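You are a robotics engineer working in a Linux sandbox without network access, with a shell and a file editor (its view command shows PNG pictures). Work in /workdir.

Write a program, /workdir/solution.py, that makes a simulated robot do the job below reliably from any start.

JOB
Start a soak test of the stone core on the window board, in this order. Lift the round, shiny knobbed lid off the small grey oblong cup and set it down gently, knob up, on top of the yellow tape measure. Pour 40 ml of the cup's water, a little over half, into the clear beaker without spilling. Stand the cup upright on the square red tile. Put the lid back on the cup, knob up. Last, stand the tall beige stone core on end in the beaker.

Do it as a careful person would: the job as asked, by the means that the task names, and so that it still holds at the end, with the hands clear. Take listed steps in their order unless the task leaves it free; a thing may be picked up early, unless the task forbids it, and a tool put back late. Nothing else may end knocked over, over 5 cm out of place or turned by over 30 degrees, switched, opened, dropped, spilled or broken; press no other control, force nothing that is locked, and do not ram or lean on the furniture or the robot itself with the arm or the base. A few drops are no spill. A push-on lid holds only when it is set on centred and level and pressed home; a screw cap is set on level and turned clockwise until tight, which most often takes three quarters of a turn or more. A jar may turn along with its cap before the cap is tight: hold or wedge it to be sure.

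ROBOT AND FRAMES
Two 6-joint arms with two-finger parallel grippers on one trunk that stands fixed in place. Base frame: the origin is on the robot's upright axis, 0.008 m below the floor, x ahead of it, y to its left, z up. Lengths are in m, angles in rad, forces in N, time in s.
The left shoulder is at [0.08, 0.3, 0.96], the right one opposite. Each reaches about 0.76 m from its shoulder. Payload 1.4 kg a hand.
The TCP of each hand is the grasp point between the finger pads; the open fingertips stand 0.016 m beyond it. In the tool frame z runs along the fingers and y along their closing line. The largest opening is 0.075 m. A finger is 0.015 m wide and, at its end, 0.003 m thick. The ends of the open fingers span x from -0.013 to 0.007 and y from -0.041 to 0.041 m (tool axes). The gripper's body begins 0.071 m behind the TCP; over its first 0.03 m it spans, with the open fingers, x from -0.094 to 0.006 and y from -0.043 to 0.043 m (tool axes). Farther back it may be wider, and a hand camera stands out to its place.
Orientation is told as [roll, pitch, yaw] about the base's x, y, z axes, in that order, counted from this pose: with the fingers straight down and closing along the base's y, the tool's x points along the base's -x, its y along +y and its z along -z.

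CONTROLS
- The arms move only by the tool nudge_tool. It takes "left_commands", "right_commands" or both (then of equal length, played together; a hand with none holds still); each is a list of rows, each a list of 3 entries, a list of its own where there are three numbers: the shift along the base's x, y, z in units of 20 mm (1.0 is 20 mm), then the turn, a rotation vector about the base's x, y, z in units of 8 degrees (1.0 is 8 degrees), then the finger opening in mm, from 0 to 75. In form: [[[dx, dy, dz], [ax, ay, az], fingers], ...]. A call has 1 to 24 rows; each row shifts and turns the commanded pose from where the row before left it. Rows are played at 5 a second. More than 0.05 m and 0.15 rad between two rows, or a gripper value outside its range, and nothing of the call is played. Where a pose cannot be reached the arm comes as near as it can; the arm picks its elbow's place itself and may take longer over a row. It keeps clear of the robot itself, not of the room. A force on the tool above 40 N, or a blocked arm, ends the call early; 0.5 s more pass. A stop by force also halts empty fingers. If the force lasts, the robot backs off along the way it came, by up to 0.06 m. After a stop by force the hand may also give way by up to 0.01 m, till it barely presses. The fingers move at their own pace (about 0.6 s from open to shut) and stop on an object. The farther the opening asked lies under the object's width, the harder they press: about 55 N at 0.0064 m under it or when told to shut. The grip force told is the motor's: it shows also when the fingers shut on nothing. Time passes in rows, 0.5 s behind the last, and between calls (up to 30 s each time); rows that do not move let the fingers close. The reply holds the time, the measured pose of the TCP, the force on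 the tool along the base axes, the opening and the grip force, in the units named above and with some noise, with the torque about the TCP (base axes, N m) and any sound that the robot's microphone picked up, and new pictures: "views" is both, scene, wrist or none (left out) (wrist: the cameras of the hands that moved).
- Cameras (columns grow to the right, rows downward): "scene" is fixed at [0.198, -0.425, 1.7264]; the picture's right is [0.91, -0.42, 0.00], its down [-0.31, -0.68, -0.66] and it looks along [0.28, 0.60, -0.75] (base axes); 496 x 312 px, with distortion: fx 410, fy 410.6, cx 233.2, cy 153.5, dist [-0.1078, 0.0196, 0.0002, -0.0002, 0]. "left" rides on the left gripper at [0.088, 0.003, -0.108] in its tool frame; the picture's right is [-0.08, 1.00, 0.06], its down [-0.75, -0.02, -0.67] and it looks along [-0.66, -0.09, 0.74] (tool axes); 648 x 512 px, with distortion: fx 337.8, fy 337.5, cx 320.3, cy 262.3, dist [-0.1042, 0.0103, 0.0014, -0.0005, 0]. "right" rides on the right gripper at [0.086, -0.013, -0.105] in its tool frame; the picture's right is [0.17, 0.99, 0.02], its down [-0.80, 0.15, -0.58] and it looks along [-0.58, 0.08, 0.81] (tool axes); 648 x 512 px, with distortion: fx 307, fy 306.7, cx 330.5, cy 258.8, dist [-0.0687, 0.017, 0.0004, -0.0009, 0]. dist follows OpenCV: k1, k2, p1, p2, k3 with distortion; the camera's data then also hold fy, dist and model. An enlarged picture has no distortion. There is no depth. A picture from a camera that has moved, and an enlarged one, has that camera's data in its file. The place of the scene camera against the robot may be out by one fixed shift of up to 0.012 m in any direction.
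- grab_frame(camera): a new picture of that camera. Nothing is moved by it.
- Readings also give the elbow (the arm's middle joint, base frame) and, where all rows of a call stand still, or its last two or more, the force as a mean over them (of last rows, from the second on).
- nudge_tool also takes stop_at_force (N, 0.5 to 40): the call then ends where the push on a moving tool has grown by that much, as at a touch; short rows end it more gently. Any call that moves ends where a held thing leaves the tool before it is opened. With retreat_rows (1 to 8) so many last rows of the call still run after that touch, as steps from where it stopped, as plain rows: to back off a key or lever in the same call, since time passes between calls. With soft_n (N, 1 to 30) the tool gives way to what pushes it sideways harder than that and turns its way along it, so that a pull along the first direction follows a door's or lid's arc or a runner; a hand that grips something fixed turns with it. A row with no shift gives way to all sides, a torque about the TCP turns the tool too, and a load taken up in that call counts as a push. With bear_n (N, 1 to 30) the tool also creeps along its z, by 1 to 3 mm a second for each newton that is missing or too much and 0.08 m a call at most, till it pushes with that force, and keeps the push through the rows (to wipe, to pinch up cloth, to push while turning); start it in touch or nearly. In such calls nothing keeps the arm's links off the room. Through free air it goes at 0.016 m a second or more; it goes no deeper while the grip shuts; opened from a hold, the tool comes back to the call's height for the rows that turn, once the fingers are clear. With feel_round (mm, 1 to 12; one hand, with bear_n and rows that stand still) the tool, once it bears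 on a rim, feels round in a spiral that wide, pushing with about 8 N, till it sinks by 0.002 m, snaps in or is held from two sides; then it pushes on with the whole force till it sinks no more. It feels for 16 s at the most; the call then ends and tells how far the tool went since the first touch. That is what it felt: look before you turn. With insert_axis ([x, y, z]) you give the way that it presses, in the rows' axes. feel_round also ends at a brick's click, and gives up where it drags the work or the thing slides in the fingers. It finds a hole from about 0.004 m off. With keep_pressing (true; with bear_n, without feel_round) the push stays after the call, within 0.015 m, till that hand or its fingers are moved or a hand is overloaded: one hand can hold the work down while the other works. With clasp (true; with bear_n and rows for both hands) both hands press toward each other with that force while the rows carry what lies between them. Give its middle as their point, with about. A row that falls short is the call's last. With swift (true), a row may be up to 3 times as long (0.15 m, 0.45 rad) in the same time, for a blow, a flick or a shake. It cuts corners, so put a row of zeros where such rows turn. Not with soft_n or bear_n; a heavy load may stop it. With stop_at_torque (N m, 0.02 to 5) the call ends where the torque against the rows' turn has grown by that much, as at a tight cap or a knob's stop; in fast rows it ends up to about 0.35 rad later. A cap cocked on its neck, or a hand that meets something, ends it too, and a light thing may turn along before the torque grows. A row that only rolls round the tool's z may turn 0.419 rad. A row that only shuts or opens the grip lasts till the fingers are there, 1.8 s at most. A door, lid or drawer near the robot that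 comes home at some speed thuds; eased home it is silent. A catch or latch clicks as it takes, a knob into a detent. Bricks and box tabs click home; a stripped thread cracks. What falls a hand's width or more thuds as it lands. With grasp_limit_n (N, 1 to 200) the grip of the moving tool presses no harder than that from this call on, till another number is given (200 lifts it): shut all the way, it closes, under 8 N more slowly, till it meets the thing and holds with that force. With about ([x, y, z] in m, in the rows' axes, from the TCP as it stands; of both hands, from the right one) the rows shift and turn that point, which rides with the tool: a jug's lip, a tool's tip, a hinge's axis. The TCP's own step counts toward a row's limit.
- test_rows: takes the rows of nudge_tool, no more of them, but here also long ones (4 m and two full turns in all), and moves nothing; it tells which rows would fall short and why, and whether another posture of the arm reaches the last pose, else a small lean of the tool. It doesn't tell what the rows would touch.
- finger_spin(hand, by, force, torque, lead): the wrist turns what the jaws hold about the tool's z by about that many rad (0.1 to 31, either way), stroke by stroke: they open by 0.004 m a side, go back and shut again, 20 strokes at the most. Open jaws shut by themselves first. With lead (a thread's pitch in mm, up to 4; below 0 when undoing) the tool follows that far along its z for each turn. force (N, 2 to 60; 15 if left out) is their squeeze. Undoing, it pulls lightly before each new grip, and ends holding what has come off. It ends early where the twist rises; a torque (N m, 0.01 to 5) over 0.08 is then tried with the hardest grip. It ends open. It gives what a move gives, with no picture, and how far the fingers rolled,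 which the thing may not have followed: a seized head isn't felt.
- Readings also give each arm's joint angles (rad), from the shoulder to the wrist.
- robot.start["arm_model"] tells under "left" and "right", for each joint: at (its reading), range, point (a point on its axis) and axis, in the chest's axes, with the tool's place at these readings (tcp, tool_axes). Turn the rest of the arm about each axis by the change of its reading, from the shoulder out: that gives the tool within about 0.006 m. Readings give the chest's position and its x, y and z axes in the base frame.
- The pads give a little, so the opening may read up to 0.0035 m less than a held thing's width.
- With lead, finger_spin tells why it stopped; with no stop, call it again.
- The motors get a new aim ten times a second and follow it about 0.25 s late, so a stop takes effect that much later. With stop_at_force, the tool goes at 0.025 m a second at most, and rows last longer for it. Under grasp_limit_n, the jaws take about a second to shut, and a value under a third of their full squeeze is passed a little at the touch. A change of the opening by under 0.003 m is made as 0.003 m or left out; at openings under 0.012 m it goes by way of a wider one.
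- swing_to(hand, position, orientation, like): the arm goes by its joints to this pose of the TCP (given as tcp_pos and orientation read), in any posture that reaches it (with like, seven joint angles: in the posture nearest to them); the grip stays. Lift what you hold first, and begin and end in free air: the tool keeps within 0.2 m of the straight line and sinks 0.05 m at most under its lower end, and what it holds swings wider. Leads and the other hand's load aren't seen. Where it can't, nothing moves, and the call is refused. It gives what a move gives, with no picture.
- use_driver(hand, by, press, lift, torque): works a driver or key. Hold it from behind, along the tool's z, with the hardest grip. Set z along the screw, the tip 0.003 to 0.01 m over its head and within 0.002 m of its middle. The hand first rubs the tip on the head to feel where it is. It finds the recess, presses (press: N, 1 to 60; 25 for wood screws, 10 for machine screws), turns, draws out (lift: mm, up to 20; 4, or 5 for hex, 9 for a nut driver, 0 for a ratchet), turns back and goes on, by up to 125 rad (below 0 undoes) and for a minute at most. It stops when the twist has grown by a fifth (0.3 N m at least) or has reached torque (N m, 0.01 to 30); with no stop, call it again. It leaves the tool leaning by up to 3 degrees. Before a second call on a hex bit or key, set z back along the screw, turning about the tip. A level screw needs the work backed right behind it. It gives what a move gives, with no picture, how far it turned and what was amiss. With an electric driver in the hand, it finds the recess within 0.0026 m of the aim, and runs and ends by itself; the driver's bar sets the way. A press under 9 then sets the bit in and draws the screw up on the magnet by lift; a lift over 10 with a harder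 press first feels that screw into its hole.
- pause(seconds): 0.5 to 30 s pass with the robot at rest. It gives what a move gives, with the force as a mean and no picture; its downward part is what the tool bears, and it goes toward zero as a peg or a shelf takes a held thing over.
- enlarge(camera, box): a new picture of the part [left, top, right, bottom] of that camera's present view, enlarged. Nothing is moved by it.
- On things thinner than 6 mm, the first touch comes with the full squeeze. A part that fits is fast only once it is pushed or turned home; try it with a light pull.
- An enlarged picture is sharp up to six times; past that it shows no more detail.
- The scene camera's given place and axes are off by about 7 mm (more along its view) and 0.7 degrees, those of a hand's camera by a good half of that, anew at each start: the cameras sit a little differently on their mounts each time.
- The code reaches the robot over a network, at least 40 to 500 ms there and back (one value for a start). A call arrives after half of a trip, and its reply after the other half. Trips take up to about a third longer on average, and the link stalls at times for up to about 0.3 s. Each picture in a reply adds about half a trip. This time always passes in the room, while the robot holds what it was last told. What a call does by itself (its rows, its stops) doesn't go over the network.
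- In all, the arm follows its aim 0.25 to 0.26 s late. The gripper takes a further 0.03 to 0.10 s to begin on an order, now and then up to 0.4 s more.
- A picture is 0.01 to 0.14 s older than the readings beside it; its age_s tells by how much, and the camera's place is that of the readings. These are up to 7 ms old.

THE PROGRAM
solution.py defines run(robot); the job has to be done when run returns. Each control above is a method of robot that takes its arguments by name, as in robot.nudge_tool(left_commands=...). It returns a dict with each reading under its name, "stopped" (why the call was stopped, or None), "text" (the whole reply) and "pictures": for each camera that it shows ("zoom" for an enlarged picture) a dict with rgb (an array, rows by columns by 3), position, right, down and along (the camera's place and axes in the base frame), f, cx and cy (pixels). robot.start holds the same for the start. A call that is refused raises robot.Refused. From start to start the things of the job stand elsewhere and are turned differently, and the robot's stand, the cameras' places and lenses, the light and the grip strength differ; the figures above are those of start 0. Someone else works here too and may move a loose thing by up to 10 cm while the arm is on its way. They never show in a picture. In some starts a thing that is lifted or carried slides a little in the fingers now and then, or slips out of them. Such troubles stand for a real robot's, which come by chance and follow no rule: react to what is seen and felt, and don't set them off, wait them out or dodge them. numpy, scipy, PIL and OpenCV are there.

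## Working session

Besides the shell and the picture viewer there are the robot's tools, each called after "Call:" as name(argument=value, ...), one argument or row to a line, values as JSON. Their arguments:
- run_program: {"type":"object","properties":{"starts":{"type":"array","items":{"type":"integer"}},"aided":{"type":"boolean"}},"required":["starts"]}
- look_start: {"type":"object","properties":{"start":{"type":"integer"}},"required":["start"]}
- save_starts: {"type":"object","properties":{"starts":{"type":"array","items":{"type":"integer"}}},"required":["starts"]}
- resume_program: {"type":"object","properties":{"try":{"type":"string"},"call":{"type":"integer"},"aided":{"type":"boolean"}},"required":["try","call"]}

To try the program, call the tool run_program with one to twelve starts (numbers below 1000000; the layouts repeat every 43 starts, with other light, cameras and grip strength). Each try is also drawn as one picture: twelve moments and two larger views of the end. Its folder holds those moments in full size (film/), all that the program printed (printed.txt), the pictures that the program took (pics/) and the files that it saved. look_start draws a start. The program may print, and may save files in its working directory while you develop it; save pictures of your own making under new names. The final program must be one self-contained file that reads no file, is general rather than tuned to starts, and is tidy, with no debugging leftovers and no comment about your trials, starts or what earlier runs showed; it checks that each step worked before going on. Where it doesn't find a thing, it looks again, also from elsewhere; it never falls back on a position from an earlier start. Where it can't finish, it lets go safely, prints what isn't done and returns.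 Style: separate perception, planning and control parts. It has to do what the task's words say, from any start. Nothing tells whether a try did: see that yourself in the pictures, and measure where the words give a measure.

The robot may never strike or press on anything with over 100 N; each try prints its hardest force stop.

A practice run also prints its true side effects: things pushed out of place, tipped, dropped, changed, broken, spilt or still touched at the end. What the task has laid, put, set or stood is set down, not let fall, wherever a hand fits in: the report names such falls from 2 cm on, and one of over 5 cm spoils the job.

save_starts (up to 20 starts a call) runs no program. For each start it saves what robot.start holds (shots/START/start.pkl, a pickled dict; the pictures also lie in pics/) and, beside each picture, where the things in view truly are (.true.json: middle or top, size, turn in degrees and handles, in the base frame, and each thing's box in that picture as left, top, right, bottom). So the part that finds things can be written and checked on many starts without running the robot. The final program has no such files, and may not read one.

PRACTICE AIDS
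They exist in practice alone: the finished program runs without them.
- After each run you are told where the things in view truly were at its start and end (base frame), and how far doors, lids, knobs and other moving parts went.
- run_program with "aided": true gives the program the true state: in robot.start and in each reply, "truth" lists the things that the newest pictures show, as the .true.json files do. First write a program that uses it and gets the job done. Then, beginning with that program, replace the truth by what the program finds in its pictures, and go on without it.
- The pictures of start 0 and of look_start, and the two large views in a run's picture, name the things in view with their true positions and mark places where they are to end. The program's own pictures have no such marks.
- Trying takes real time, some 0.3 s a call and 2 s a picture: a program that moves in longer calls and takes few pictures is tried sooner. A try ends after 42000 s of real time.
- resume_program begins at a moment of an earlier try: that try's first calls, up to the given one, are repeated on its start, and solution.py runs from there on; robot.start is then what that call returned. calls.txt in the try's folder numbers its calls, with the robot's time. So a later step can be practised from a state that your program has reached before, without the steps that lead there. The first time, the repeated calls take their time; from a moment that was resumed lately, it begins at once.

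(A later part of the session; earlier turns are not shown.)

```bash
cd /workdir && cat src/00_head.py src/10_geometry.py src/20_robot.py src/25_things.py
```

```text
"""Start a soak test: lid aside, 40 ml into the beaker, cup on the tile, lid back, core in.

The parts, in order: geometry, models of the robot and the things, perception, planning,
control, and the job itself. Lengths are in m, angles in rad, poses are 4 x 4 matrices.
"""
from contextlib import contextmanager, suppress
from copy import copy
from dataclasses import dataclass, field, replace
from functools import cached_property, lru_cache, partial
from itertools import combinations, product, zip_longest

import cv2
import numpy as np
from numpy.linalg import inv, norm
from scipy.optimize import brentq
from scipy.signal import find_peaks
from scipy.spatial import ConvexHull
from scipy.spatial.transform import Rotation

DEG = np.pi / 180
ML = 1e-6
DOSE = 40 * ML
UP = np.array([0.0, 0.0, 1.0])


class Trouble(Exception):
    """A step did not work."""


class BadGrip(Trouble):
    """A hand can't do its task with the grip that it has."""


class NoPlan(Trouble):
    """As things seem to stand, no hand can do a task."""


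class NoOutlook(Trouble):
    """A hand can't go where its camera would show a thing."""
# ======================================================================================
# Geometry
# ======================================================================================

def turn(vector):
    """The rotation matrices of rotation vectors."""
    vector = np.asarray(vector, float)
    matrices = Rotation.from_rotvec(vector.reshape(-1, 3)).as_matrix()
    return matrices.reshape(vector.shape[:-1] + (3, 3))


def turn_of(matrix):
    """The rotation vectors of rotation matrices."""
    return Rotation.from_matrix(matrix).as_rotvec()


def about(axis, angle):
    """Rotations about the x (0), y (1) or z (2) axis."""
    angle = np.asarray(angle, float)
    i, j = (axis + 1) % 3, (axis + 2) % 3
    matrix = np.zeros(angle.shape + (3, 3))
    matrix[..., axis, axis] = 1
    matrix[..., i, i] = matrix[..., j, j] = np.cos(angle)
    matrix[..., j, i] = np.sin(angle)
    matrix[..., i, j] = -matrix[..., j, i]
    return matrix


def pose(position=(0, 0, 0), rotation=np.eye(3)):
    """Poses from positions and rotations."""
    position = np.asarray(position, float)
    result = np.zeros(np.broadcast_shapes(position.shape[:-1], rotation.shape[:-2]) + (4, 4))
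    result[..., :3, :3], result[..., :3, 3], result[..., 3, 3] = rotation, position, 1
    return result


def apply(frame, points):
    """Points of a frame (or of each of many frames) in the frame's parent."""
    points = np.asarray(points, float)
    if points.ndim == 1:
        return frame[..., :3, :3] @ points + frame[..., :3, 3]
    return points @ np.swapaxes(frame[..., :3, :3], -1, -2) + frame[..., None, :3, 3]


def shifted(frame, shift):
    """Poses moved along the parent's axes."""
    return pose(frame[..., :3, 3] + shift, frame[..., :3, :3])


def swung(frame, centre, angle):
    """A pose, turned about the upright axis through a centre."""
    return pose(centre, about(2, angle)) @ shifted(frame, -centre)


def nudged(frame, step):
    """A pose shifted by step[:3] and turned on the spot by step[3:], in the parent's axes."""
    return pose(frame[:3, 3] + step[..., :3], turn(step[..., 3:]) @ frame[:3, :3])


def step_between(first, second):
    """The steps that nudge the first poses into the second ones."""
    rotation = second[..., :3, :3] @ np.swapaxes(first[..., :3, :3], -1, -2)
    return np.concatenate([(second - first)[..., :3, 3], turn_of(rotation)], -1)


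def line(*stations, count=12):
    """Poses along straight lines through the stations."""
    shares = np.linspace(0, 1, count)[:, None]
    return np.vstack([nudged(first, shares * step_between(first, second))
                      for first, second in zip(stations, stations[1:])])


def arc(first, second, centre, count=24):
    """Poses from the first to the second that swing round an upright axis through the centre."""
    swings = np.linspace(*(bearing(end[:3, 3] - centre) for end in (first, second)), count)
    frames = pose(centre, about(2, swings))
    return frames @ line(inv(frames[0]) @ first, inv(frames[-1]) @ second, count=count)


def lean(frame):
    """The angle between a frame's z axis and the vertical."""
    return np.arccos(np.clip(frame[..., 2, 2], -1, 1))


def bearing(vector):
    """The compass angle of vectors in the level plane."""
    return np.arctan2(vector[..., 1], vector[..., 0])


def grid(*axes):
    """All combinations of the values, as one flat array for each argument."""
    return [values.ravel() for values in np.meshgrid(*axes, indexing="ij")]


def box(xs, ys, zs):
    """The corners of a box."""
    return np.array(list(product(xs, ys, zs)), float)


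def skin(corners, spacing):
    """Points spread over the edges of the corners' convex hull."""
    ends = corners[ConvexHull(corners).simplices]
    points = np.linspace(ends, np.roll(ends, 1, 1), 12).reshape(-1, 3)
    return points[np.unique(np.round(points / spacing), axis=0, return_index=True)[1]]


class Solid:
    """The convex hull of some points, as an obstacle to hands and to sight."""

    def __init__(self, points):
        planes = ConvexHull(points).equations
        planes = planes[np.unique(planes.round(3), axis=0, return_index=True)[1]]
        self.normals = planes[:, :3].astype(np.float32)
        self.offsets = planes[:, 3:].astype(np.float32)
        self.bounds = points.min(0), points.max(0)

    def _heights(self, points):
        return self.normals @ points.reshape(-1, 3).astype(np.float32).T + self.offsets

    def distance(self, points, far=0.04):
        """How far points lie outside at least, up to a limit; negative inside."""
        near = ((points > self.bounds[0] - far) & (points < self.bounds[1] + far)).all(-1)
        result = np.full(near.shape, far)
        result[near] = np.minimum(self._heights(points[near]).max(0), far)
        return result

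    def hides(self, eye, points):
        """Whether the solid lies between the eye and each of the points."""
        near, far = self._heights(np.broadcast_to(eye, points.shape)), self._heights(points)
        crossing = near / np.where(near == far, 1e-9, near - far)
        enters = np.where(near >= far, crossing, 0).max(0, initial=0)
        leaves = np.where(near < far, crossing, 1).min(0, initial=1)
        return (enters < leaves).reshape(points.shape[:-1])
# ======================================================================================
# Model of the robot
# ======================================================================================

JOINTS = [0, 1, 3, 4, 5, 6]
FINGERS_DOWN = np.diag([-1.0, 1.0, -1.0])
WIDE_OPEN = 0.075

# One finger in the tool frame, with y counted outward from its pad.
FINGER = np.array([
    [0.007, 0, 0.016], [0.007, 0.004, 0.016], [-0.008, 0, 0.016], [-0.008, 0.004, 0.016],
    [0.007, 0, -0.071], [0.007, 0.025, -0.071], [0.007, 0.025, -0.053],
    [-0.088, 0, -0.071], [-0.088, 0.025, -0.071]])
PALM = box((-0.094, 0.006), (-0.047, 0.047), (-0.102, -0.071))
MOTOR = box((-0.074, -0.014), (-0.03, 0.03), (-0.16, -0.1))
CAMERA = box((-0.014, 0, 0.014), (-0.014, 0.014), (-0.03, -0.015, 0))
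ARM_RADIUS = 0.04
# The outer end of the swivel's motor, from the swivel: x along its axis, y along the wrist's.
KNUCKLE = box([-0.1], (-0.03, 0.03), (-0.035, 0.035))
DECK = box((-0.3, 0.16), (-0.45, 0.45), (0, 0.9))
# The room that the left arm takes up at rest.
AT_REST = np.r_[box((-0.06, 0.04), (0.2, 0.3), (0.9, 1.35)),
                box((0.15, 0.3), (0.39, 0.53), (0.9, 1.35))]
# The edges of a finger that the hand's camera sees, as chains of points.
FINGER_EDGES = [[[0.0061, 0.0009, 0.0147], [0.0056, 0.0029, 0.015], [0.0061, 0.0075, -0.0128],
                 [0.0066, 0.0237, -0.0531]],
                [[-0.0171, 0.0002, 0.0029], [-0.0511, 0.0025, -0.0347]]]


def aimed(pitch, heading, roll=0.0):
    """Tool rotations: the fingers swung up from straight down toward a heading, and rolled."""
    return about(2, heading) @ about(1, -np.asarray(pitch)) @ FINGERS_DOWN @ about(2, roll)


def both_fingers(points, opening):
    """Points of one finger, on each of the two fingers."""
    return [(np.asarray(points) + [0, opening / 2, 0]) * [1, side, 1] for side in (1, -1)]


@lru_cache(16)
def hand_solids(opening):
    """The hand's parts in the tool frame."""
    return [Solid(part) for part in both_fingers(FINGER, opening) + [PALM, MOTOR]]


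@dataclass
class Posture:
    """What an arm's motors tell at one moment, its load (kg), and the way each joint last went."""
    tool: np.ndarray
    joints: np.ndarray
    opening: float = WIDE_OPEN
    load: float = 0.0
    way: np.ndarray = field(default_factory=lambda: np.zeros(6))


class Linkage:
    """The kinematics of one arm. Joint angles are counted alike for both arms."""

    MASSES = np.array([1.4, 1.0, 0.85, 0.6])

    def __init__(self, start, side):
        model = start["arm_model"][side]
        mirror = -1 if side == "left" else 1
        ranges = np.array(model["range"])[JOINTS].T - [0, 0, 0, 0, np.pi / 2, 0]
        self.limits = np.sort(ranges * [mirror, 1, 1, 1, mirror, mirror], axis=0)
        foot, shoulder, elbow, wrist, swivel, roll = np.array(model["point"])[JOINTS]
        axes, tcp = np.array(model["tool_axes"]), np.array(model["tcp"])
        self.base = np.r_[foot[:2], shoulder[2]] + start["chest position"]
        self.tilt = np.eye(3)
        self.offset = norm((shoulder - foot)[:2])
        self.upper, self.fore = norm(elbow - shoulder), norm(wrist - elbow)
        self.straight = model["at"][3] - np.arccos(
            (elbow - shoulder) @ (wrist - elbow) / self.upper / self.fore)
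        self.neck = norm(np.cross(swivel - wrist, model["axis"][5]))
        self.swivel = np.array([axes[0] @ (roll - tcp), 0, axes[2] @ (swivel - tcp)])

    def forward(self, joints):
        """The tool's pose, the places of shoulder, elbow, wrist and swivel, the joints' axes."""
        q = np.moveaxis(joints, -1, 0)
        yaw = self.tilt @ about(2, q[0])
        neck = yaw @ about(1, q[1] + q[2] + q[3])
        tool = neck @ about(0, q[4]) @ about(2, q[5])
        shoulder = self.base + self.offset * yaw[..., 0]
        elbow = shoulder + self.upper * (yaw @ about(1, q[1]))[..., 2]
        wrist = elbow + self.fore * (yaw @ about(1, q[1] + q[2] - self.straight))[..., 2]
        swivel = wrist + self.neck * neck[..., 2]
        axes = [yaw[..., 2], yaw[..., 1], yaw[..., 1], yaw[..., 1], neck[..., 0], tool[..., 2]]
        return (pose(swivel - tool @ self.swivel, tool),
                np.stack([shoulder, elbow, wrist, swivel], -2), np.stack(axes, -2))

    def inverse(self, tool):
        """Joint angles for tool poses, and the angle left to the nearest limit or full stretch."""
        swivel = (apply(tool, self.swivel) - self.base) @ self.tilt
        yaw = bearing(swivel)
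        local = about(2, -yaw) @ self.tilt.T @ tool[..., :3, :3]
        neck = np.arctan2(local[..., 0, 2], local[..., 2, 2]) % (2 * np.pi)
        out = norm(swivel[..., :2], axis=-1) - self.offset - self.neck * np.sin(neck)
        up = swivel[..., 2] - self.neck * np.cos(neck)
        cosine = (out**2 + up**2 - self.upper**2 - self.fore**2) / (2 * self.upper * self.fore)
        bend = np.arccos(np.clip(cosine, -1, 1))
        shoulder = np.arctan2(out, up) - np.arctan2(
            self.fore * np.sin(bend), self.upper + self.fore * np.cos(bend))
        elbow = bend + self.straight
        joints = np.stack([yaw, shoulder, elbow, neck - shoulder - elbow,
                           -np.arcsin(np.clip(local[..., 1, 2], -1, 1)),
                           np.arctan2(local[..., 1, 0], local[..., 1, 1])], -1)
        spare = np.minimum(joints - self.limits[0], self.limits[1] - joints)
        spare[..., 4] -= 0.2
        return joints, np.minimum(spare.min(-1), (bend - 0.3) / 2 - np.maximum(cosine - 1, 0))

    def torques(self, joints, load, masses=MASSES):
        """The torque of gravity on each joint, from the links' masses and a load (kg)."""
        tool, places, axes = self.forward(joints)
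        shoulder, elbow, wrist, swivel = np.moveaxis(places, -2, 0)
        centres = np.stack([(shoulder + elbow) / 2, (elbow + wrist) / 2, swivel,
                            apply(tool, PALM.mean(0)), tool[..., :3, 3]], -2)
        pivots = np.array([0, 0, 1, 2, 3, 3])
        borne = 9.81 * np.r_[masses, load] * (np.arange(5) >= pivots[:, None])
        levers = borne @ centres - borne.sum(1)[:, None] * places[..., pivots, :]
        return (np.cross(levers, -UP) * axes).sum(-1)


class ArmErrors:
    """How an arm and its camera truly stand against their readings.

    The values: six joint offsets, a shift and a tilt of the arm's base, and the step that
    corrects the camera's place in the tool frame.
    """

    OFFSETS, SHIFT, TILT, MOUNT = slice(0, 6), slice(6, 9), slice(9, 11), slice(11, 17)
    SPREAD = np.array([0.01] * 3 + [0.05] * 3 + [0.008] * 3 + [0.003, 0.02]
                      + [0.0005] * 3 + [0.005] * 3)
    DRIFT = np.array([0.0004] * 3 + [0.001] * 3 + [0] * 11)
    # The gears' give (rad for each N m), and their play toward gravity and against the last move.
    GIVE = np.array([0, 0.00065, 0.0012, 0.0046, 0.0046, 0.0046])
    PLAY = np.array([0, 0, 0, 0, 0.0028, 0])
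    BACKLASH = np.array([0.0024, 0, 0, 0, 0.0006, 0.0006])

    def __init__(self, linkage):
        self.nominal = linkage
        self.values, self.covariance = np.zeros(len(self.SPREAD)), np.diag(self.SPREAD**2)

    @property
    def linkage(self):
        """The arm's kinematics, from where its base truly stands."""
        linkage = copy(self.nominal)
        linkage.base = linkage.base + self.values[self.SHIFT]
        linkage.tilt = turn([*self.values[self.TILT], 0])
        linkage.limits = np.clip(linkage.limits + self.values[self.OFFSETS], *linkage.limits)
        return linkage

    def offsets(self, joints, load, way):
        """The true joint angles less their readings."""
        torques = self.nominal.torques(joints, load)
        return (self.values[self.OFFSETS] + self.GIVE * torques
                + self.PLAY * np.tanh(torques / 0.05) - self.BACKLASH * way)

    def true_tool(self, posture):
        """Where the tool truly is."""
        offsets = self.offsets(posture.joints, posture.load, posture.way)
        return self.linkage.forward(posture.joints + offsets)[0]

    def correct(self, camera, posture):
        """The true poses of the hand's camera and of the tool."""
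        tool, mount = self.true_tool(posture), inv(posture.tool) @ camera
        return tool @ nudged(np.eye(4), self.values[self.MOUNT]) @ mount, tool
# ======================================================================================
# Models of the things
# ======================================================================================

def ring(height, half_length, half_width=None, radius=None, count=40):
    """A level circle, or a level oblong with round corners."""
    half_width, radius = half_width or half_length, radius or half_length
    angles = (np.arange(count) + 0.5) * 2 * np.pi / count
    outward = np.c_[np.cos(angles), np.sin(angles)]
    corners = np.sign(outward) * [half_length - radius, half_width - radius]
    return np.c_[corners + radius * outward / np.cos(np.pi / count), np.full(count, height)]


def edge_points(edges, spacing):
    """Points, tangents and shades along groups of straight edges, each (begins, ends, shade).

    The shade is 1 if an edge is lighter on its right, -1 if on its left, 0 if that isn't known.
    """
    begins, ends = (np.vstack([group[k] for group in edges]) for k in (0, 1))
    shades = np.concatenate([np.full(len(group[0]), group[2]) for group in edges])
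    lengths = norm(ends - begins, axis=1)
    run = np.cumsum(lengths)
    places = np.arange(spacing / 2, lengths.sum(), spacing)
    edge = np.searchsorted(run, places)
    tangents = (ends - begins)[edge] / lengths[edge, None]
    return ends[edge] - (run[edge] - places)[:, None] * tangents, tangents, shades[edge]


class Shape:
    """A thing's form, with the origin in the middle of its foot and x along its length.

    Each convex part is a stack of rings (mm). Lines are rings that show from above besides the
    parts' contours, each with its shade: 1 if it is lighter outside. Marks are the rings that
    the thing is first spotted by. The bulk is the room that it takes, if more than its parts.
    """

    def __init__(self, parts, lines, marks, bulk=None, size=1.0):
        self.parts, self.lines, self.marks, self.bulk, self.size = parts, lines, marks, bulk, size
        self.meshes = [self.rings(part) for part in parts]
        self.hulls = [self.rings(part, 12).reshape(-1, 3) for part in bulk or parts]
        self.corners = np.vstack(self.hulls)
        self.skin = skin(self.corners, 0.03)
        self.height = self.corners[:, 2].max()
        self.round = len(marks[0]) == 2

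    def rings(self, rows, count=40):
        return np.array([ring(*np.multiply(row, self.size / 1000), count=count) for row in rows])

    def scaled(self, size):
        return Shape(self.parts, self.lines, self.marks, self.bulk, size)

    def outline(self, eye):
        """Points, tangents and shades of the edges that show from the eye."""
        edges = [(*pair, 0) for mesh in self.meshes for pair in self._contour(mesh, eye)]
        edges += [(line, np.roll(line, -1, 0), shade)
                  for line, shade in zip(self.rings(self.lines), self.lines.values())
                  if eye[2] > line[0, 2]]
        return edge_points(edges, 0.0025)

    @staticmethod
    def _contour(mesh, eye):
        beside = np.roll(mesh, -1, 1)
        normals = np.cross((beside - mesh)[1:], np.diff(mesh, axis=0))
        facing = (normals * (eye - mesh[1:])).sum(-1) > 0
        bands = np.vstack([eye[2] < mesh[0, :, 2], facing, eye[2] > mesh[-1, :, 2]])
        level, rising = bands[1:] != bands[:-1], facing != np.roll(facing, 1, 1)
        return (mesh[level], beside[level]), (mesh[:-1][rising], mesh[1:][rising])


LID = Shape([[(0.3, 33.7), (4, 34), (6.5, 28), (8.5, 6)], [(9, 4), (17, 4)],
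             [(17.4, 5), (19.5, 9.4), (25, 9.4), (27, 6)]], {(4.2, 33.7): -1}, [(4, 34)])
KNOB = Shape(LID.parts[1:], {}, LID.marks)
CUP = Shape([[(0, 39.3, 19.3, 5), (1.5, 42.7, 22.7, 8.3), (5, 44.2, 24.2, 9.8),
              (73.8, 50, 30, 11), (75, 49.2, 29.2, 10.2)]],
            {(74.7, 47.5, 27.5, 8.5): 1}, [(75, 48.7, 28.7, 10)])
BEAKER = Shape([[(0, 37.4), (89.5, 41)]],
               {(89.5, 37.5): 1, (89.5, 41): -1, (2.6, 35.1): -1}, [(89.5, 39.2), (2.6, 35.1)])
CORE = Shape([[(0, 27), (2.7, 27.7), (142.5, 27.7), (145, 25.2)]], {}, [(143, 27.3)])
TILE = Shape([[(0, 75, 75, 3), (17, 75, 75, 3), (19.5, 73, 73, 3)]], {}, [(18, 74.5, 74.5, 3)])
TAPE = Shape([[(21.2, 26, 17.1, 4.7), (25.6, 34.6, 25.7, 12.2), (34.3, 38, 29.1, 15.9),
               (39.3, 38, 29.1, 15.9), (48, 34.6, 25.7, 12.2), (52.5, 26, 17.1, 4.7)]],
             {(53.6, 13.7, 13.7, 1): 0}, [(53.6, 13.7, 13.7, 1), (42, 37.5, 28.7, 14)],
             [[(0, 30, 22, 6), (9, 39, 30, 15), (39.3, 38, 29.1, 15.9), (48, 34.6, 25.7, 12.2),
               (52, 26, 17.1, 4.7)]], 1.04)
# The core's pose when it lies along x with its middle over the origin.
FALLEN = pose([-CORE.height / 2, 0, 0.0277], about(1, np.pi / 2))
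SEARCHED = Shape([[(0, 80), (90, 80)]], {}, [(0, 80)])
BEAKER_FLOOR = 0.003


@dataclass(eq=False)
class Thing:
    """A thing of the job. While it is missing, its pose is where it was last seen.

    It counts as seen where its outline has the least support. Its mass is in kg. Its poor eyes
    are the camera places from which it didn't show well.
    """
    name: str
    shape: Shape
    least: float
    mass: float = 0.0
    pose: np.ndarray = field(default_factory=pose)
    missing: bool = True
    poor_eyes: list = field(default_factory=list)

    @property
    def foot(self):
        return self.pose[:3, 3]

    @property
    def top(self):
        return apply(self.pose, self.shape.height * UP)

    @property
    def middle(self):
        return (self.foot + self.top) / 2

    @property
    def lying(self):
        return self.shape is CORE and lean(self.pose) > 45 * DEG

    @contextmanager
    def supposed(self, frame):
        """Let it stand elsewhere for a while, in thought."""
        self.pose, real = frame, self.pose
        try:
            yield
        finally:
            self.pose = real

    def solids(self, frame=None):
        """Its parts, where it stands or at another pose."""
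        return [Solid(apply(self.pose if frame is None else frame, hull))
                for hull in self.shape.hulls]


class Hollow:
    """The inside of the cup, in the cup's frame."""

    FLOOR, RIM, SLOPE = 0.003, 0.075, 0.084

    def __init__(self):
        self.rim = self.waterline(self.RIM)
        self.mouth = Solid(np.r_[self.rim - 0.01 * UP, self.rim + 0.01 * UP])

    def waterline(self, level):
        inward = (self.RIM - level) * self.SLOPE
        return ring(level, 0.0475 - inward, 0.0275 - inward, 0.0085 - inward / 5)

    def volume(self, level, up=UP):
        """The volume under a level, which is counted along the direction that is up."""
        rings = np.array([self.waterline(self.FLOOR), self.rim])
        begins, ends = np.r_[rings, rings], np.r_[rings[::-1], np.roll(rings, 1, 1)]
        first, second = begins @ up - level, ends @ up - level
        cut = first * second < 0
        shares = first[cut] / (first - second)[cut]
        wet = np.r_[rings[rings @ up < level], begins[cut] + shares[:, None] * (ends - begins)[cut]]
        return ConvexHull(wet, qhull_options="QJ").volume if len(wet) else 0.0

    def tilt_for(self, volume, side, head):
        """The tilt toward a side at which so much water stands that high over the lip."""
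        def surplus(tilt):
            up = (about(1, tilt) @ about(2, -side))[2]
            return volume - self.volume((self.rim @ up).min() + head, up)

        return brentq(surplus, 25 * DEG, 88 * DEG, xtol=1e-4)

    def shows(self, eye, points):
        """Whether points in it show through its mouth."""
        rise = np.maximum(eye[..., 2:], self.RIM + 1e-3) - points[..., 2:]
        crossings = points + (eye - points) * (self.RIM - points[..., 2:]) / rise
        return self.mouth.distance(crossings) < -0.002


HOLLOW = Hollow()
```

```bash
cd /workdir && cat src/30_views.py src/35_board.py
```

```text
# ======================================================================================
# Perception: pictures, and fitting outlines to their edges
# ======================================================================================

class Lens:
    """A camera's projection."""

    def __init__(self, picture):
        self.focal = np.array([picture["f"], picture.get("fy", picture["f"])], float)
        self.centre = np.array([picture["cx"], picture["cy"]], float) - 0.5
        self.bend = [float(k) for k in picture.get("dist", np.zeros(4))[:4]]
        self.size = np.array(picture["rgb"].shape[1::-1])

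    def _distort(self, flat):
        k1, k2, p1, p2 = self.bend
        x, y = flat[..., 0], flat[..., 1]
        r = x * x + y * y
        gain = 1 + r * (k1 + k2 * r)
        return np.stack([x * gain + 2 * p1 * x * y + p2 * (r + 2 * x * x),
                         y * gain + p1 * (r + 2 * y * y) + 2 * p2 * x * y], -1)

    def pixels(self, points):
        """Pixels of points in the camera's frame; what lies behind falls outside the picture."""
        depth = np.maximum(points[..., 2], 0.5 * np.hypot(points[..., 0], points[..., 1]) + 1e-9)
        flat = self._distort(points[..., :2] / depth[..., None])
        return np.where((depth > points[..., 2])[..., None], -1e3, flat * self.focal + self.centre)

    def rays(self, pixels):
        """The lines of sight through pixels, in the camera's frame."""
        flat = seen = (pixels - self.centre) / self.focal
        for _ in range(10 if any(self.bend) else 0):
            flat = np.clip(flat + seen - self._distort(flat), -2, 2)
        return np.concatenate([flat, np.ones_like(flat[..., :1])], -1)

    def frames(self, pixels, border=3):
        """Whether pixels lie in the picture."""
        return ((pixels >= border) & (pixels < self.size - border)).all(-1)


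def camera_pose(picture):
    """The camera's pose as a picture's data give it."""
    axes = np.column_stack([picture["right"], picture["down"], picture["along"]])
    return pose(picture["position"], Rotation.from_matrix(axes).as_matrix())


class View:
    """A picture from a hand's camera, with what is known of that hand."""

    def __init__(self, picture, errors, posture):
        self.rgb = picture["rgb"]
        self.lens = Lens(picture)
        self.given = camera_pose(picture)
        self.errors, self.posture = errors, posture
        self.place()

    def place(self):
        """Work out the true poses of the camera and its tool from the errors known by now."""
        self.pose, self.tool = self.errors.correct(self.given, self.posture)

    def carried_to(self, tool):
        """The view, as if its tool had this pose."""
        view = copy(self)
        view.pose, view.tool = tool @ inv(self.tool) @ self.pose, tool
        return view

    @property
    def eye(self):
        return self.pose[:3, 3]

    def scale(self, point):
        """Pixels to the metre at a point."""
        return self.lens.focal[0] / norm(point - self.eye)

    @cached_property
    def tones(self):
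        """The picture's smoothed logarithm, in which contrasts don't depend on the light."""
        return cv2.GaussianBlur(np.log(self.rgb.astype(np.float32) + 20), (0, 0), 0.7)

    def normals(self, points, tangents):
        """The directions in the picture that lie across edges, to their left."""
        along = self.project(points + 1e-4 * tangents) - self.project(points)
        return along[..., ::-1] * [1, -1] / (norm(along, axis=-1, keepdims=True) + 1e-12)

    def project(self, points):
        return self.lens.pixels((points - self.eye) @ self.pose[:3, :3])

    def cast(self, rays, height):
        """Where lines of sight meet a level plane."""
        rays = rays @ self.pose[:3, :3].T
        return self.eye + rays * ((self.eye[2] - height) / np.maximum(-rays[..., 2:], 1e-3))

    def sees(self, points, screens=()):
        """Whether points show in the picture, hidden neither by the hand nor by the screens."""
        seen, into_tool = self.lens.frames(self.project(points)), inv(self.tool)
        for solid in screens:
            seen[seen] = ~solid.hides(self.eye, points[seen])
        for solid in hand_solids(round(self.posture.opening, 3)):
            seen[seen] = ~solid.hides(apply(into_tool, self.eye), apply(into_tool, points[seen]))
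        return seen


def sample(image, pixels):
    """An image's values at a two-dimensional array of pixels."""
    return cv2.remap(image, pixels.astype(np.float32), None, cv2.INTER_LINEAR,
                     borderMode=cv2.BORDER_REPLICATE)


class EdgeProbe:
    """The picture's edges that lie across an expected outline, near each of its points."""

    STEP = 0.5

    def __init__(self, view, outline, reach):
        points, tangents, shades = outline
        self.view, self.points = view, points
        self.pixels = view.project(points)
        self.normals = view.normals(points, tangents)
        along = self.normals[:, ::-1] * [1, -1]
        offsets = np.arange(-reach - 1, reach + 1.01, self.STEP)
        spots = self.pixels[:, None] + offsets[:, None] * self.normals[:, None]
        left, middle, right = (sample(view.tones, spots + shift * along[:, None])
                               for shift in (-1.5, 0, 1.5))
        change = np.gradient((left + middle + right) / 3, self.STEP, axis=1)
        across = norm(change, axis=2) * (change.sum(2) * shades[:, None] <= 0)
        askew = norm(right - left, axis=2) / 3
        before, here, after = across[:, :-2], across[:, 1:-1], across[:, 2:]
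        peak = (here > before) & (here >= after)
        fine = 0.5 * (after - before) / np.maximum(2 * here - before - after, 1e-9)
        self.offsets = offsets[1:-1] + self.STEP * np.where(peak, fine, 0)
        self.weights = peak * here**2 / (here**2 + 0.03**2 + (3 * askew[:, 1:-1])**2)

    def nearest(self, expected, width):
        """For each point, the offset of the edges near the expected one, and their weight."""
        weights = self.weights * np.exp(-0.5 * ((self.offsets - expected[:, None]) / width)**2)
        total = weights.sum(1)
        return (weights * self.offsets).sum(1) / (total + 1e-9), total

    def slopes(self, centre, freedoms):
        """How far each point moves across the outline (pixels) with each freedom."""
        moves = freedoms[:, None, :3] + np.cross(freedoms[:, None, 3:], self.points - centre)
        moved = self.view.project(self.points + 1e-3 * moves) - self.pixels
        return (moved * self.normals).sum(-1).T / 1e-3


@dataclass
class Fit:
    """A fitted pose, with three measures from 0 to 1.

    shown: the share of the outline in view. score: how clear and near the edges are along it.
    support: the share of it that has an edge, in the direction where that is least.
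    """
    pose: np.ndarray
    shown: float = 0.0
    score: float = 0.0
    support: float = 0.0

    @property
    def merit(self):
        return self.score * self.support

    @classmethod
    def judged(cls, frame, shown, weights, normals):
        borne = normals[weights > 0.15]
        shares = np.linalg.solve(normals.T @ normals + 0.5 * np.eye(2), borne.T @ borne)
        support = np.linalg.eigvals(shares).real.min()
        return cls(frame, shown, np.minimum(weights, 1).mean(), support)


def doubled(normals):
    """Directions as vectors of twice their angle, which are the same for both ways."""
    x, y = normals[..., 0], normals[..., 1]
    return np.stack([x * x - y * y, 2 * x * y], -1)


def grain(tones, blur):
    """The doubled direction across the edge at each pixel; nearly 1 long where it is clear."""
    tones = cv2.GaussianBlur(tones, (0, 0), blur)
    x, y = (cv2.Scharr(tones, -1, 1 - k, k, scale=blur / 32) for k in (0, 1))
    xx, yy, xy = (cv2.transform(a * b, np.ones((1, 3))) for a, b in ((x, x), (y, y), (x, y)))
    strength = xx + yy + 0.02**2
    return cv2.GaussianBlur(cv2.merge([(xx - yy) / strength, 2 * xy / strength]), (0, 0), blur)


class OutlineFitter:
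    """Moves a frame until its outline lies on the edges in some views.

    outline(eye) gives points and tangents in the frame. Each row of freedoms is a step that the
    frame may take, as long as it is likely to be. Screens hide parts of it; None hides nothing.
    """

    def __init__(self, outline, views, freedoms, screens=()):
        self.outline, self.views, self.freedoms, self.screens = outline, views, freedoms, screens

    def fit(self, frame):
        """The best pose as far from the given one as the freedoms let it be."""
        return max(self.refine(frame), self.refine(self._search(frame)), key=lambda fit: fit.score)

    def _sightings(self, frame):
        for view in self.views:
            points, tangents, shades = self.outline(apply(inv(frame), view.eye))
            points, tangents = apply(frame, points), tangents @ frame[:3, :3].T
            seen = (view.lens.frames(view.project(points)) if self.screens is None
                    else view.sees(points, self.screens))
            if seen.sum() >= 10:
                yield view, (points[seen], tangents[seen], shades[seen]), seen.mean()

    def _search(self, frame):
        """Try many poses, widely at first and then around the best."""
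        random, best = np.random.default_rng(0), np.zeros(len(self.freedoms))
        reach = norm(self.freedoms[:, :3], axis=1).max()
        for spread in (1.0, 0.3):
            tries = best + spread * random.standard_normal((400, len(best)))
            moves = nudged(frame, tries @ self.freedoms) @ inv(frame)
            scores = -0.2 * (tries**2).sum(1)
            for view, (points, tangents, _), _ in self._sightings(frame):
                points, tangents = points[::2], tangents[::2]
                blur = max(0.8, spread * reach * view.scale(frame[:3, 3]) / 7)
                pixels = np.clip(view.project(apply(moves, points)), 0, view.lens.size - 1)
                (left, top), (right, bottom) = np.int32([pixels.min((0, 1)), pixels.max((0, 1))])
                found = sample(grain(view.tones[top:bottom + 2, left:right + 2], blur),
                               pixels - [left, top])
                scores += (found * doubled(view.normals(points, tangents))).sum((1, 2))
            best = tries[scores.argmax()]
        return nudged(frame, best @ self.freedoms)

    def refine(self, frame):
        """Draw each point of the outline to the edges next to it, by least squares."""
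        fit, taken = Fit(frame), np.zeros(len(self.freedoms))
        for widths in ((2.5, 2.5, 2, 2, 1.5), (1.5, 1.2, 1, 1, 1)):
            sightings = list(self._sightings(frame))
            if not sightings:
                return fit
            probes = [EdgeProbe(view, outline, 6) for view, outline, _ in sightings]
            slopes = [probe.slopes(frame[:3, 3], self.freedoms) for probe in probes]
            step = np.zeros(len(taken))
            for width in widths:
                matrix, vector, found = np.eye(len(taken)), -taken, []
                for probe, slope in zip(probes, slopes):
                    offsets, weights = probe.nearest(slope @ step, width)
                    found.append(weights)
                    weights = weights / (weights + 0.3)
                    matrix = matrix + slope.T @ (slope * weights[:, None])
                    vector = vector + slope.T @ (offsets * weights)
                step = np.linalg.solve(matrix, vector)
            frame, taken = nudged(frame, step @ self.freedoms), taken + step
            fit = Fit.judged(frame, max(shown for _, _, shown in sightings), np.concatenate(found),
                             np.vstack([probe.normals for probe in probes]))
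        return fit
# ======================================================================================
# Perception: the board's pattern as the measure for cameras and arms
# ======================================================================================

class Chart:
    """A raster of a level plane in front of the robot: columns along x, rows along y."""

    CORNER, EXTENT = np.array([0.22, -0.45]), np.array([0.64, 1.12])

    def __init__(self, step):
        self.step = step
        self.size = tuple(np.round(self.EXTENT / step).astype(int).tolist())

    def places(self, cells, height):
        """The points at (column, row) pairs."""
        return np.insert(self.CORNER + (cells + 0.5) * self.step, 2, height, axis=-1)

    def cells(self, points):
        """The (column, row) pairs of points."""
        return (points[..., :2] - self.CORNER) / self.step - 0.5

    def plane(self, height):
        """The points of all cells."""
        return self.places(np.dstack(np.meshgrid(*map(np.arange, self.size))), height)

    def draw(self, view, image, height, screens=()):
        """An image of a view as it looks from above on a plane, and where the plane shows."""
        points = Chart(0.008).plane(height)
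        steep = view.eye[2] - height > 0.2 * norm(points - view.eye, axis=-1)
        seen = np.float32(steep & view.sees(points, screens))
        pixels = cv2.resize(np.float32(view.project(points)), self.size)
        return sample(image, pixels), cv2.resize(seen, self.size) > 0.999


FINE, COARSE = Chart(0.001), Chart(0.002)


def overhead_grain(views, height, doubt=0.5):
    """The views' mean grain on a level plane: only edges that lie in it stay sharp.

    The doubt weakens it where few views show the plane; where none does, it is zero.
    """
    total, count = 0, doubt
    for view in views:
        tones, seen = COARSE.draw(view, view.tones, height)
        seen = cv2.erode(np.float32(seen), None)[..., None]
        total, count = total + grain(tones, 0.8) * seen, count + seen
    return total / count


class Pattern:
    """The fine pattern of the board from above, and where it is known."""

    HALF = 10

    def __init__(self, image, known):
        self.image, self.known = image, known

    @classmethod
    def of(cls, view, height, screens=()):
        tones, seen = FINE.draw(view, view.tones.mean(2), height, screens)
        fine = cv2.GaussianBlur(tones, (0, 0), 1) - cv2.GaussianBlur(tones, (0, 0), 4)
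        return cls(np.uint8(np.clip(128 + 400 * fine, 0, 255)), seen)

    def match(self, other, reach):
        """Cells of this pattern, and the cells at most reach away where the other shows them."""
        size = 2 * self.HALF + 1
        shared = cv2.erode(np.uint8(self.known & other.known), np.ones((size, size)), borderValue=0)
        stride = max(10, int(np.sqrt(shared.sum() / 400)))
        padded = cv2.copyMakeBorder(other.image, *[reach] * 4, cv2.BORDER_REPLICATE)
        pairs = []
        for y, x in np.argwhere(shared[::stride, ::stride]) * stride - self.HALF:
            peak = self._peak(cv2.matchTemplate(
                padded[y:y + size + 2 * reach, x:x + size + 2 * reach],
                self.image[y:y + size, x:x + size], cv2.TM_CCOEFF_NORMED))
            if peak is not None:
                pairs.append([[x, y], peak + [x, y] - reach])
        pairs = np.reshape(pairs, (-1, 2, 2)) + self.HALF
        if len(pairs) >= 15:
            agree = cv2.findHomography(pairs[:, 0], pairs[:, 1], cv2.RANSAC, 1.2)[1]
            pairs = pairs[agree.ravel() > 0]
        return (pairs[:, 0], pairs[:, 1]) if len(pairs) >= 15 else None

    @staticmethod
    def _peak(scores):
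        _, best, _, (x, y) = cv2.minMaxLoc(scores)
        if best < 0.65 or min(x, y) == 0 or max(x, y) == len(scores) - 1:
            return None
        (a, b, c), (d, e, f), (g, h, i) = scores[y - 1:y + 2, x - 1:x + 2].tolist()
        skew = (c + g - a - i) / 4
        curvature = np.array([[2 * e - d - f, skew], [skew, 2 * e - b - h]])
        least, most = np.linalg.eigvalsh(curvature)
        if least < max(0.01, 0.08 * most):
            return None
        return [x, y] + np.linalg.solve(curvature, [(f - d) / 2, (h - b) / 2])

    def agrees(self, other):
        """Where both patterns show the same."""
        first, second = (np.float32(pattern.image) - 128 for pattern in (self, other))
        both, one, two = (cv2.blur(a * b, (17, 17))
                          for a, b in ((first, second), (first, first), (second, second)))
        return self.known & other.known & (both > 0.35 * (one + two) + 7)


def estimate(values, covariance, misfit, rounds):
    """Update values and their covariance so that the misfits (rows of two) become small."""
    root, taken = np.linalg.cholesky(covariance), np.zeros(len(values))
    for _ in range(rounds):
        now = values + root @ taken
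        errors = misfit(now)
        slopes = np.array([(misfit(now + 1e-3 * step) - errors).ravel() / 1e-3 for step in root.T])
        sizes = norm(errors, axis=1)
        weighted = slopes * np.repeat(1 / (1 + (sizes / np.median(sizes) / 3)**2), 2)
        matrix = np.eye(len(values)) + weighted @ slopes.T
        taken = taken - np.linalg.solve(matrix, taken + weighted @ errors.ravel())
    return values + root @ taken, root @ inv(matrix) @ root.T


def calibrate_mount(views):
    """Find how a hand's camera sits, from the fingers that all its views show alike."""
    view = views[0].carried_to(np.eye(4))
    view.rgb = sum(np.float32(each.rgb) for each in views) / len(views)
    opening = view.posture.opening
    chains = [chain for edges in FINGER_EDGES for chain in both_fingers(edges, opening)]
    outline = edge_points([(chain[:-1], chain[1:], 0) for chain in chains], 0.0015)
    fit = OutlineFitter(lambda eye: outline, [view], np.eye(6) * 0.004, None).fit(np.eye(4))
    if fit.score < 0.4:
        raise Trouble("the hand's camera doesn't show its fingers")
    mount = inv(fit.pose) @ nudged(np.eye(4), view.errors.values[ArmErrors.MOUNT])
    view.errors.values[ArmErrors.MOUNT] = step_between(np.eye(4), mount)


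# From the front edge of the board to the dust sheet before the window.
BOARD_DEPTH = 0.266


class Board:
    """The board's height, pattern and extent, from views of one hand, whose errors come with it."""

    def __init__(self, views, height):
        self.height = height
        errors = views[0].errors
        prior = np.r_[errors.values, height], np.diag(np.r_[errors.SPREAD, 0.04]**2)
        self._adopt(views, prior[0])
        for reach, apart in ((36, 2), (6, len(views))):
            links = self._links(views, reach, apart)
            if len(links) < 4:
                raise Trouble("the window board isn't in sight")
            values, covariance = estimate(*prior, partial(self._misfit, views, links), 5)
            self._adopt(views, values)
            errors.covariance = covariance[:-1, :-1]
        self.frame = self._corner(views)
        self.pattern = self._mosaic(views)

    def _adopt(self, views, values):
        views[0].errors.values, self.height = values[:-1], values[-1]
        for view in views:
            view.place()

    def _links(self, views, reach, apart):
        """Pairs of views, with rays of the first and pixels of the second to the same spots."""
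        patterns, links = [Pattern.of(view, self.height) for view in views], []
        for i, j in combinations(range(len(views)), 2):
            cells = patterns[i].match(patterns[j], reach) if j - i <= apart else None
            if cells:
                first, second = (view.project(FINE.places(spots, self.height))
                                 for view, spots in zip((views[i], views[j]), cells))
                links.append((views[i], views[i].lens.rays(first), views[j], second))
        return links

    def _misfit(self, views, links, values):
        self._adopt(views, values)
        return np.vstack([second.project(first.cast(rays, self.height)) - pixels
                          for first, rays, second, pixels in links]) / 3

    def _corner(self, views):
        """A frame at the right end of the board's front edge, with y along that edge."""
        edges = overhead_grain(views, self.height)
        xs, ys = np.arange(0.2, 0.65, 0.002), np.arange(-0.5, 0.5, 0.004)
        lines = np.dstack(np.meshgrid(xs, ys, self.height))

        def strengths(rotation):
            found = sample(edges, COARSE.cells(lines @ rotation.T)) @ doubled(rotation[:, 0])
            return cv2.blur(found, (3, 1)).sum(0)

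        rotation = max(about(2, np.arange(-15, 15, 0.3) * DEG),
                       key=lambda each: strengths(each).max())
        front = lines[ys < 0, strengths(rotation).argmax()] @ rotation.T
        found = sample(overhead_grain(views, self.height, 0.001), COARSE.cells(front[None]))[0]
        # The edge begins behind a stretch that is in view and shows none.
        evidence = np.cumsum((found @ doubled(rotation[:, 0]) - 0.8) * found.any(1))
        stretch = 15
        end = stretch + (2 * evidence[stretch:] - evidence[:-stretch]).argmin()
        return pose(front[end], rotation)

    def covers(self, points, border=0.0):
        """Whether points lie over the board."""
        x, y, _ = np.moveaxis(apply(inv(self.frame), points), -1, 0)
        return (x > border) & (x < BOARD_DEPTH - border) & (y > 0.4 * x + border)

    def _mosaic(self, views):
        """Blend the views where they agree: there the board lies bare."""
        patterns = [Pattern.of(view, self.height) for view in views]
        votes = np.zeros((len(views), *FINE.size[::-1]), np.uint8)
        for i, j in combinations(range(len(views)), 2):
            votes[[i, j]] += patterns[i].agrees(patterns[j])
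        total = votes.sum(0, dtype=np.float32)
        image = sum(np.float32(pattern.image) * count for pattern, count in zip(patterns, votes))
        return Pattern(np.uint8((image + 0.128) / (total + 0.001)),
                       (total >= 2) & self.covers(FINE.plane(self.height)))

    def align(self, view, screens, reach=10):
        """Correct the errors of a view's camera by the part of the board that it shows."""
        view.place()
        cells = self.pattern.match(Pattern.of(view, self.height, screens), reach)
        if cells is None:
            return False
        spots, seeming = (FINE.places(each, self.height) for each in cells)
        pixels, errors = view.project(seeming), view.errors

        def misfit(values):
            errors.values = values
            view.place()
            return (view.project(spots) - pixels) / 2

        errors.values, errors.covariance = estimate(
            errors.values, errors.covariance + np.diag(errors.DRIFT**2), misfit, 3)
        view.place()
        return True
```

```bash
cd /workdir && cat src/40_finding.py
```

```text
# ======================================================================================
# Perception: finding the things
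# ======================================================================================

def stencil(mark, yaw):
    """The grain of a turned ring, to lay over the overhead grain."""
    corners = mark @ about(2, yaw).T
    points, tangents, _ = edge_points([(corners, np.roll(corners, -1, 0), 0)], 0.0005)
    half = int(abs(corners[:, :2]).max() / COARSE.step) + 3
    columns, rows = np.round(points[:, :2] / COARSE.step).astype(int).T + half
    directions = doubled(tangents).mean(0) - doubled(tangents)
    image = np.zeros((2 * half + 1, 2 * half + 1, 2), np.float32)
    np.add.at(image, (rows, columns), directions / len(points))
    return cv2.GaussianBlur(image, (0, 0), 0.6)


def spot(shape, views, foot, area, count):
    """The likeliest poses of an upright shape with its foot at a height, by its marks."""
    yaws = [0] if shape.round else np.arange(0, 180, 7.5) * DEG
    scores = np.zeros((len(yaws), *area.shape), np.float32)
    for mark in shape.rings(shape.marks):
        edges = cv2.split(overhead_grain(views, foot + mark[0, 2]))
        for score, yaw in zip(scores, yaws):
            for image, kernel in zip(edges, cv2.split(stencil(mark, yaw))):
                score += cv2.filter2D(image, -1, kernel, borderType=cv2.BORDER_CONSTANT)
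    best = scores.max(0)
    rows, columns = np.nonzero(area & (best == cv2.dilate(best, np.ones((9, 9)))))
    return [pose(COARSE.places(np.array([columns[k], rows[k]]), foot),
                 about(2, yaws[scores[:, rows[k], columns[k]].argmax()]))
            for k in np.argsort(-best[rows, columns])[:count]]


def spot_fallen(view, places, count):
    """The likeliest poses of the core on its side, over one of the places."""
    def best(frames):
        usual = frames.mean(0)
        points, tangents, _ = (each[::3] for each in CORE.outline(apply(inv(usual), view.eye)))
        across = doubled(view.normals(apply(usual, points), tangents @ usual[:3, :3].T))
        pixels = view.project(apply(frames, points))
        scores = ((sample(edges, pixels) * across).sum(2) * view.lens.frames(pixels)).mean(1)
        return Fit(frames[scores.argmax()], score=scores.max())

    edges = grain(view.tones, 3)
    fits = [best(pose(some, about(2, yaw * DEG)) @ FALLEN)
            for some in np.array_split(places, 8) for yaw in range(-90, 90, 9)]
    return [fit.pose for fit in sorted(fits, key=lambda fit: fit.score)[-count:]]


def gauge(view, cup):
    """The water in the upright cup by the highest waterline in a view, and how clear that is."""
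    freedoms = np.diag([0.001, 0.001, 0.001, 0.002, 0.002, 0.01])
    frame = OutlineFitter(cup.shape.outline, [view], freedoms).refine(cup.pose).pose
    levels, scores = np.arange(HOLLOW.FLOOR + 0.001, 0.6 * HOLLOW.RIM, 0.0002), []
    for level in levels:
        corners = HOLLOW.waterline(level)
        points, tangents, shades = edge_points([(corners, np.roll(corners, -1, 0), -1)], 0.001)
        seen = HOLLOW.shows(apply(inv(frame), view.eye), points) & view.sees(apply(frame, points))
        scores.append(0)
        if seen.sum() >= 15:
            outline = apply(frame, points[seen]), tangents[seen] @ frame[:3, :3].T, shades[seen]
            probe = EdgeProbe(view, outline, 4)
            telling = probe.slopes(cup.foot, np.eye(6)[[2]])[:, 0]**2
            scores[-1] = np.average(probe.nearest(np.zeros(seen.sum()), 1.2)[1], weights=telling)
    peaks = find_peaks(scores, height=max(0.2, 0.6 * max(scores)), prominence=0.05)[0]
    return (HOLLOW.volume(levels[peaks[-1]]), scores[peaks[-1]]) if len(peaks) else (0.0, 0.0)


def slides(view, shape, grip, count):
    """The likeliest poses of a shape that has slid far between the fingers."""
    def score(frame):
        points, tangents, _ = shape.outline(apply(inv(frame), view.eye))
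        points, tangents = apply(frame, points), tangents @ frame[:3, :3].T
        return len(points) and np.mean(
            sample(edges, view.project(points)[None]) * doubled(view.normals(points, tangents)))

    edges, up = grain(view.tones, 4), grip[:3, 2]
    ahead, down, tilt = grid(np.arange(-0.018, 0.019, 0.006), np.arange(-0.012, 0.029, 0.004),
                             np.arange(-24, 25, 4) * DEG)
    moved = shifted(grip, np.outer(ahead, np.cross([0, 1, 0], up)) - np.outer(down, up))
    return sorted(pose(rotation=about(1, tilt)) @ moved, key=score)[-count:]


def seat(view, thing, grip):
    """A held thing's pose in the tool frame: as it was, unless a view shows that it slid.

    None if it doesn't show near there.
    """
    view, shape = view.carried_to(np.eye(4)), thing.shape
    freedoms = np.diag([0.004, 0.0005, 0.004, 0.015, 0.06, 0.015])
    freedoms[3:, :3] = np.cross(freedoms[3:, 3:], grip[:3, 3])
    fitter = OutlineFitter(shape.outline, [view], freedoms)
    fit = fitter.fit(grip)
    if fit.merit < 0.4:
        far = max(map(fitter.fit, slides(view, shape, grip, 8)), key=lambda each: each.merit)
        fit = far if far.merit > fit.merit + 0.13 else fit
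    if fit.merit < (0.15 if shape is LID else 0.25):
        return None
    # An edge is easily taken for its neighbour: the less clear a fit, the more it has to gain.
    unmoved = OutlineFitter(shape.outline, [view], freedoms / 15).refine(grip)
    return fit.pose if unmoved.merit < fit.merit**2 else grip


class Scene:
    """The things on the board, kept up to date from every view."""

    def __init__(self, board):
        self.board = board
        self.tile = Thing("tile", TILE, 0.85)
        self.core = Thing("core", CORE, 0.7, mass=0.68)
        self.tape = Thing("tape measure", TAPE, 0.64)
        self.beaker = Thing("beaker", BEAKER, 0.48)
        self.lid = Thing("lid", LID, 0.6, mass=0.09)
        self.cup = Thing("cup", CUP, 0.55, mass=0.16)
        self.things = [self.lid, self.cup, self.tape, self.core, self.beaker, self.tile]

    def screens(self, *ignored):
        """What may hide a thing."""
        return [solid for thing in self.things
                if not (thing.missing or thing in ignored or thing is self.beaker)
                for solid in thing.solids()]

    def obstacles(self, *ignored):
        """What a hand has to keep clear of."""
        frame, tall = self.board.frame, (-0.4, 0.9)
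        left = max(apply(inv(frame) @ thing.pose, thing.shape.corners)[:, 1].max()
                   for thing in self.things)
        board = box((-0.005, 0.5), (0, 1.4), (-0.4, 0))
        window = box((BOARD_DEPTH, 0.6), (0, 1.4), tall)
        reveal = np.r_[box([0.06], (-0.7, 0.03), tall), box([0.3], (-0.7, 0.14), tall)]
        clutter = box((0.02, 0.3), (left + 0.005, 1.4), (0, 0.27))
        solids = [Solid(apply(frame, part)) for part in (board, window, reveal, clutter)]
        for thing in self.things:
            if thing.missing:
                solids.append(self._whereabouts(thing))
            elif thing not in ignored:
                solids += thing.solids()
        return solids

    def _whereabouts(self, thing):
        """Where a missing thing may stand: near its last place, or without one all over."""
        heights = 0, thing.shape.height
        if thing.foot.any():
            return Solid(thing.foot + np.vstack([ring(z, 0.13, count=12) for z in heights]))
        return Solid(apply(self.board.frame, box((0, BOARD_DEPTH), (0, 1.4), heights)))

    def discover(self, views):
        """Find all things in views from all round, and the size of the tape measure."""
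        for thing in [self.beaker, *self.things, *self.things]:
            if thing.missing:
                self.find(thing, views)
        fits = {}
        for self.tape.shape in map(TAPE.scaled, np.arange(0.94, 1.13, 0.015)):
            fits[self.tape.shape] = self._fitter(self.tape, views).refine(self._grounded(self.tape))
        self.tape.shape = max(fits, key=lambda shape: fits[shape].score)
        self.tape.pose = fits[self.tape.shape].pose

    def find(self, thing, views):
        """Look for a thing all over the board; tell whether it was found."""
        fitter = self._fitter(thing, views)
        if thing is not self.core and not self.beaker.missing:
            # The beaker's edges mustn't pass for those of something behind it.
            fitter.screens += self.beaker.solids()
        area = self.board.covers(COARSE.plane(self.board.height), 0.005)
        fits = [fitter.refine(frame) for foot in self._footings(thing)
                for frame in spot(thing.shape, views, foot, area, 3)]
        fits = [fit for fit in fits if fit.shown > 0.5 and fit.support > thing.least]
        if thing is self.lid:
            knob = self._fitter(replace(thing, shape=KNOB), views)
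            fits = [fit for fit in fits if knob.refine(fit.pose).support > 0.45]
        if thing is self.core and not fits:
            fits = self._fallen_cores(views)
        if fits:
            thing.pose, thing.missing = max(fits, key=lambda fit: fit.score).pose, False
        return bool(fits)

    def _fallen_cores(self, views):
        places = Chart(0.007).plane(self.board.height)
        frames = spot_fallen(views[-1], places[self.board.covers(places)], 12)
        fits = map(self._fitter(replace(self.core, pose=FALLEN), views).fit, frames)
        return [fit for fit in fits if fit.shown > 0.5 and fit.support > 0.8]

    def update(self, view, held=None):
        """Learn from a new view; gives the things that it showed."""
        self.board.align(view, self.screens())
        seen = [thing for thing in self.things if thing is not held and self.check(thing, view)]
        off = self.lid.foot - self.tape.top
        if not self.lid.missing and self.lid is not held and abs(off[2]) < 0.002:
            # The tape measure hardly shows under the lid, which marks its place instead.
            self.tape.pose = shifted(self.tape.pose, off * (norm(off) > 0.025))
            self.tape.missing = False
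        return seen

    def check(self, thing, view):
        """Follow a thing in a view; tell whether it was seen."""
        if thing.missing:
            return self.find(thing, [view])
        fit = self._fitter(thing, [view]).fit(self._grounded(thing))
        # A far or low view tells little about how far off a thing stands.
        sight = thing.foot - view.eye
        doubt = 1 - min(0.5 * sight[2] / (sight @ sight), 1, key=abs)**2
        away = about(2, bearing(sight))[:, 0]
        frame = shifted(fit.pose, doubt * away * (away @ (thing.foot - fit.pose[:3, 3])))
        in_place = norm(frame[:3, 3] - thing.foot) < 0.007
        least = thing.least - in_place * (0.12 + doubt * max(thing.least - 0.5, 0))
        if fit.shown > (0.3 if in_place else 0.5) and fit.support > least:
            if fit.shown > 0.36:
                thing.pose = frame
            return True
        thing.missing = fit.shown > 0.5
        return thing.missing and self.find(thing, [view])

    def _fitter(self, thing, views):
        turns = thing.lying or not thing.shape.round
        freedoms = np.diag([0.005, 0.005, 0.0003, 0, 0, 0.08 * turns])
        return OutlineFitter(thing.shape.outline, views, freedoms, self.screens(thing))

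    def _footings(self, thing):
        """The heights at which a thing may stand."""
        tile, cup = TILE.height, CUP.height
        rises = {self.lid: [cup, self.tape.shape.height, tile + cup, 0, tile],
                 self.cup: [0, tile], self.core: [0, BEAKER_FLOOR]}
        return self.board.height + np.array(rises.get(thing, [0]))

    def _grounded(self, thing):
        """A thing's pose, set upright on the nearest footing, or laid level on the board."""
        if thing.lying:
            along = about(2, bearing(thing.top - thing.foot))
            return pose([*thing.middle[:2], self.board.height], along) @ FALLEN
        footings = self._footings(thing)
        foot = footings[abs(footings - thing.foot[2]).argmin()]
        return pose([*thing.foot[:2], foot], about(2, bearing(thing.pose[:3, 0])))
```

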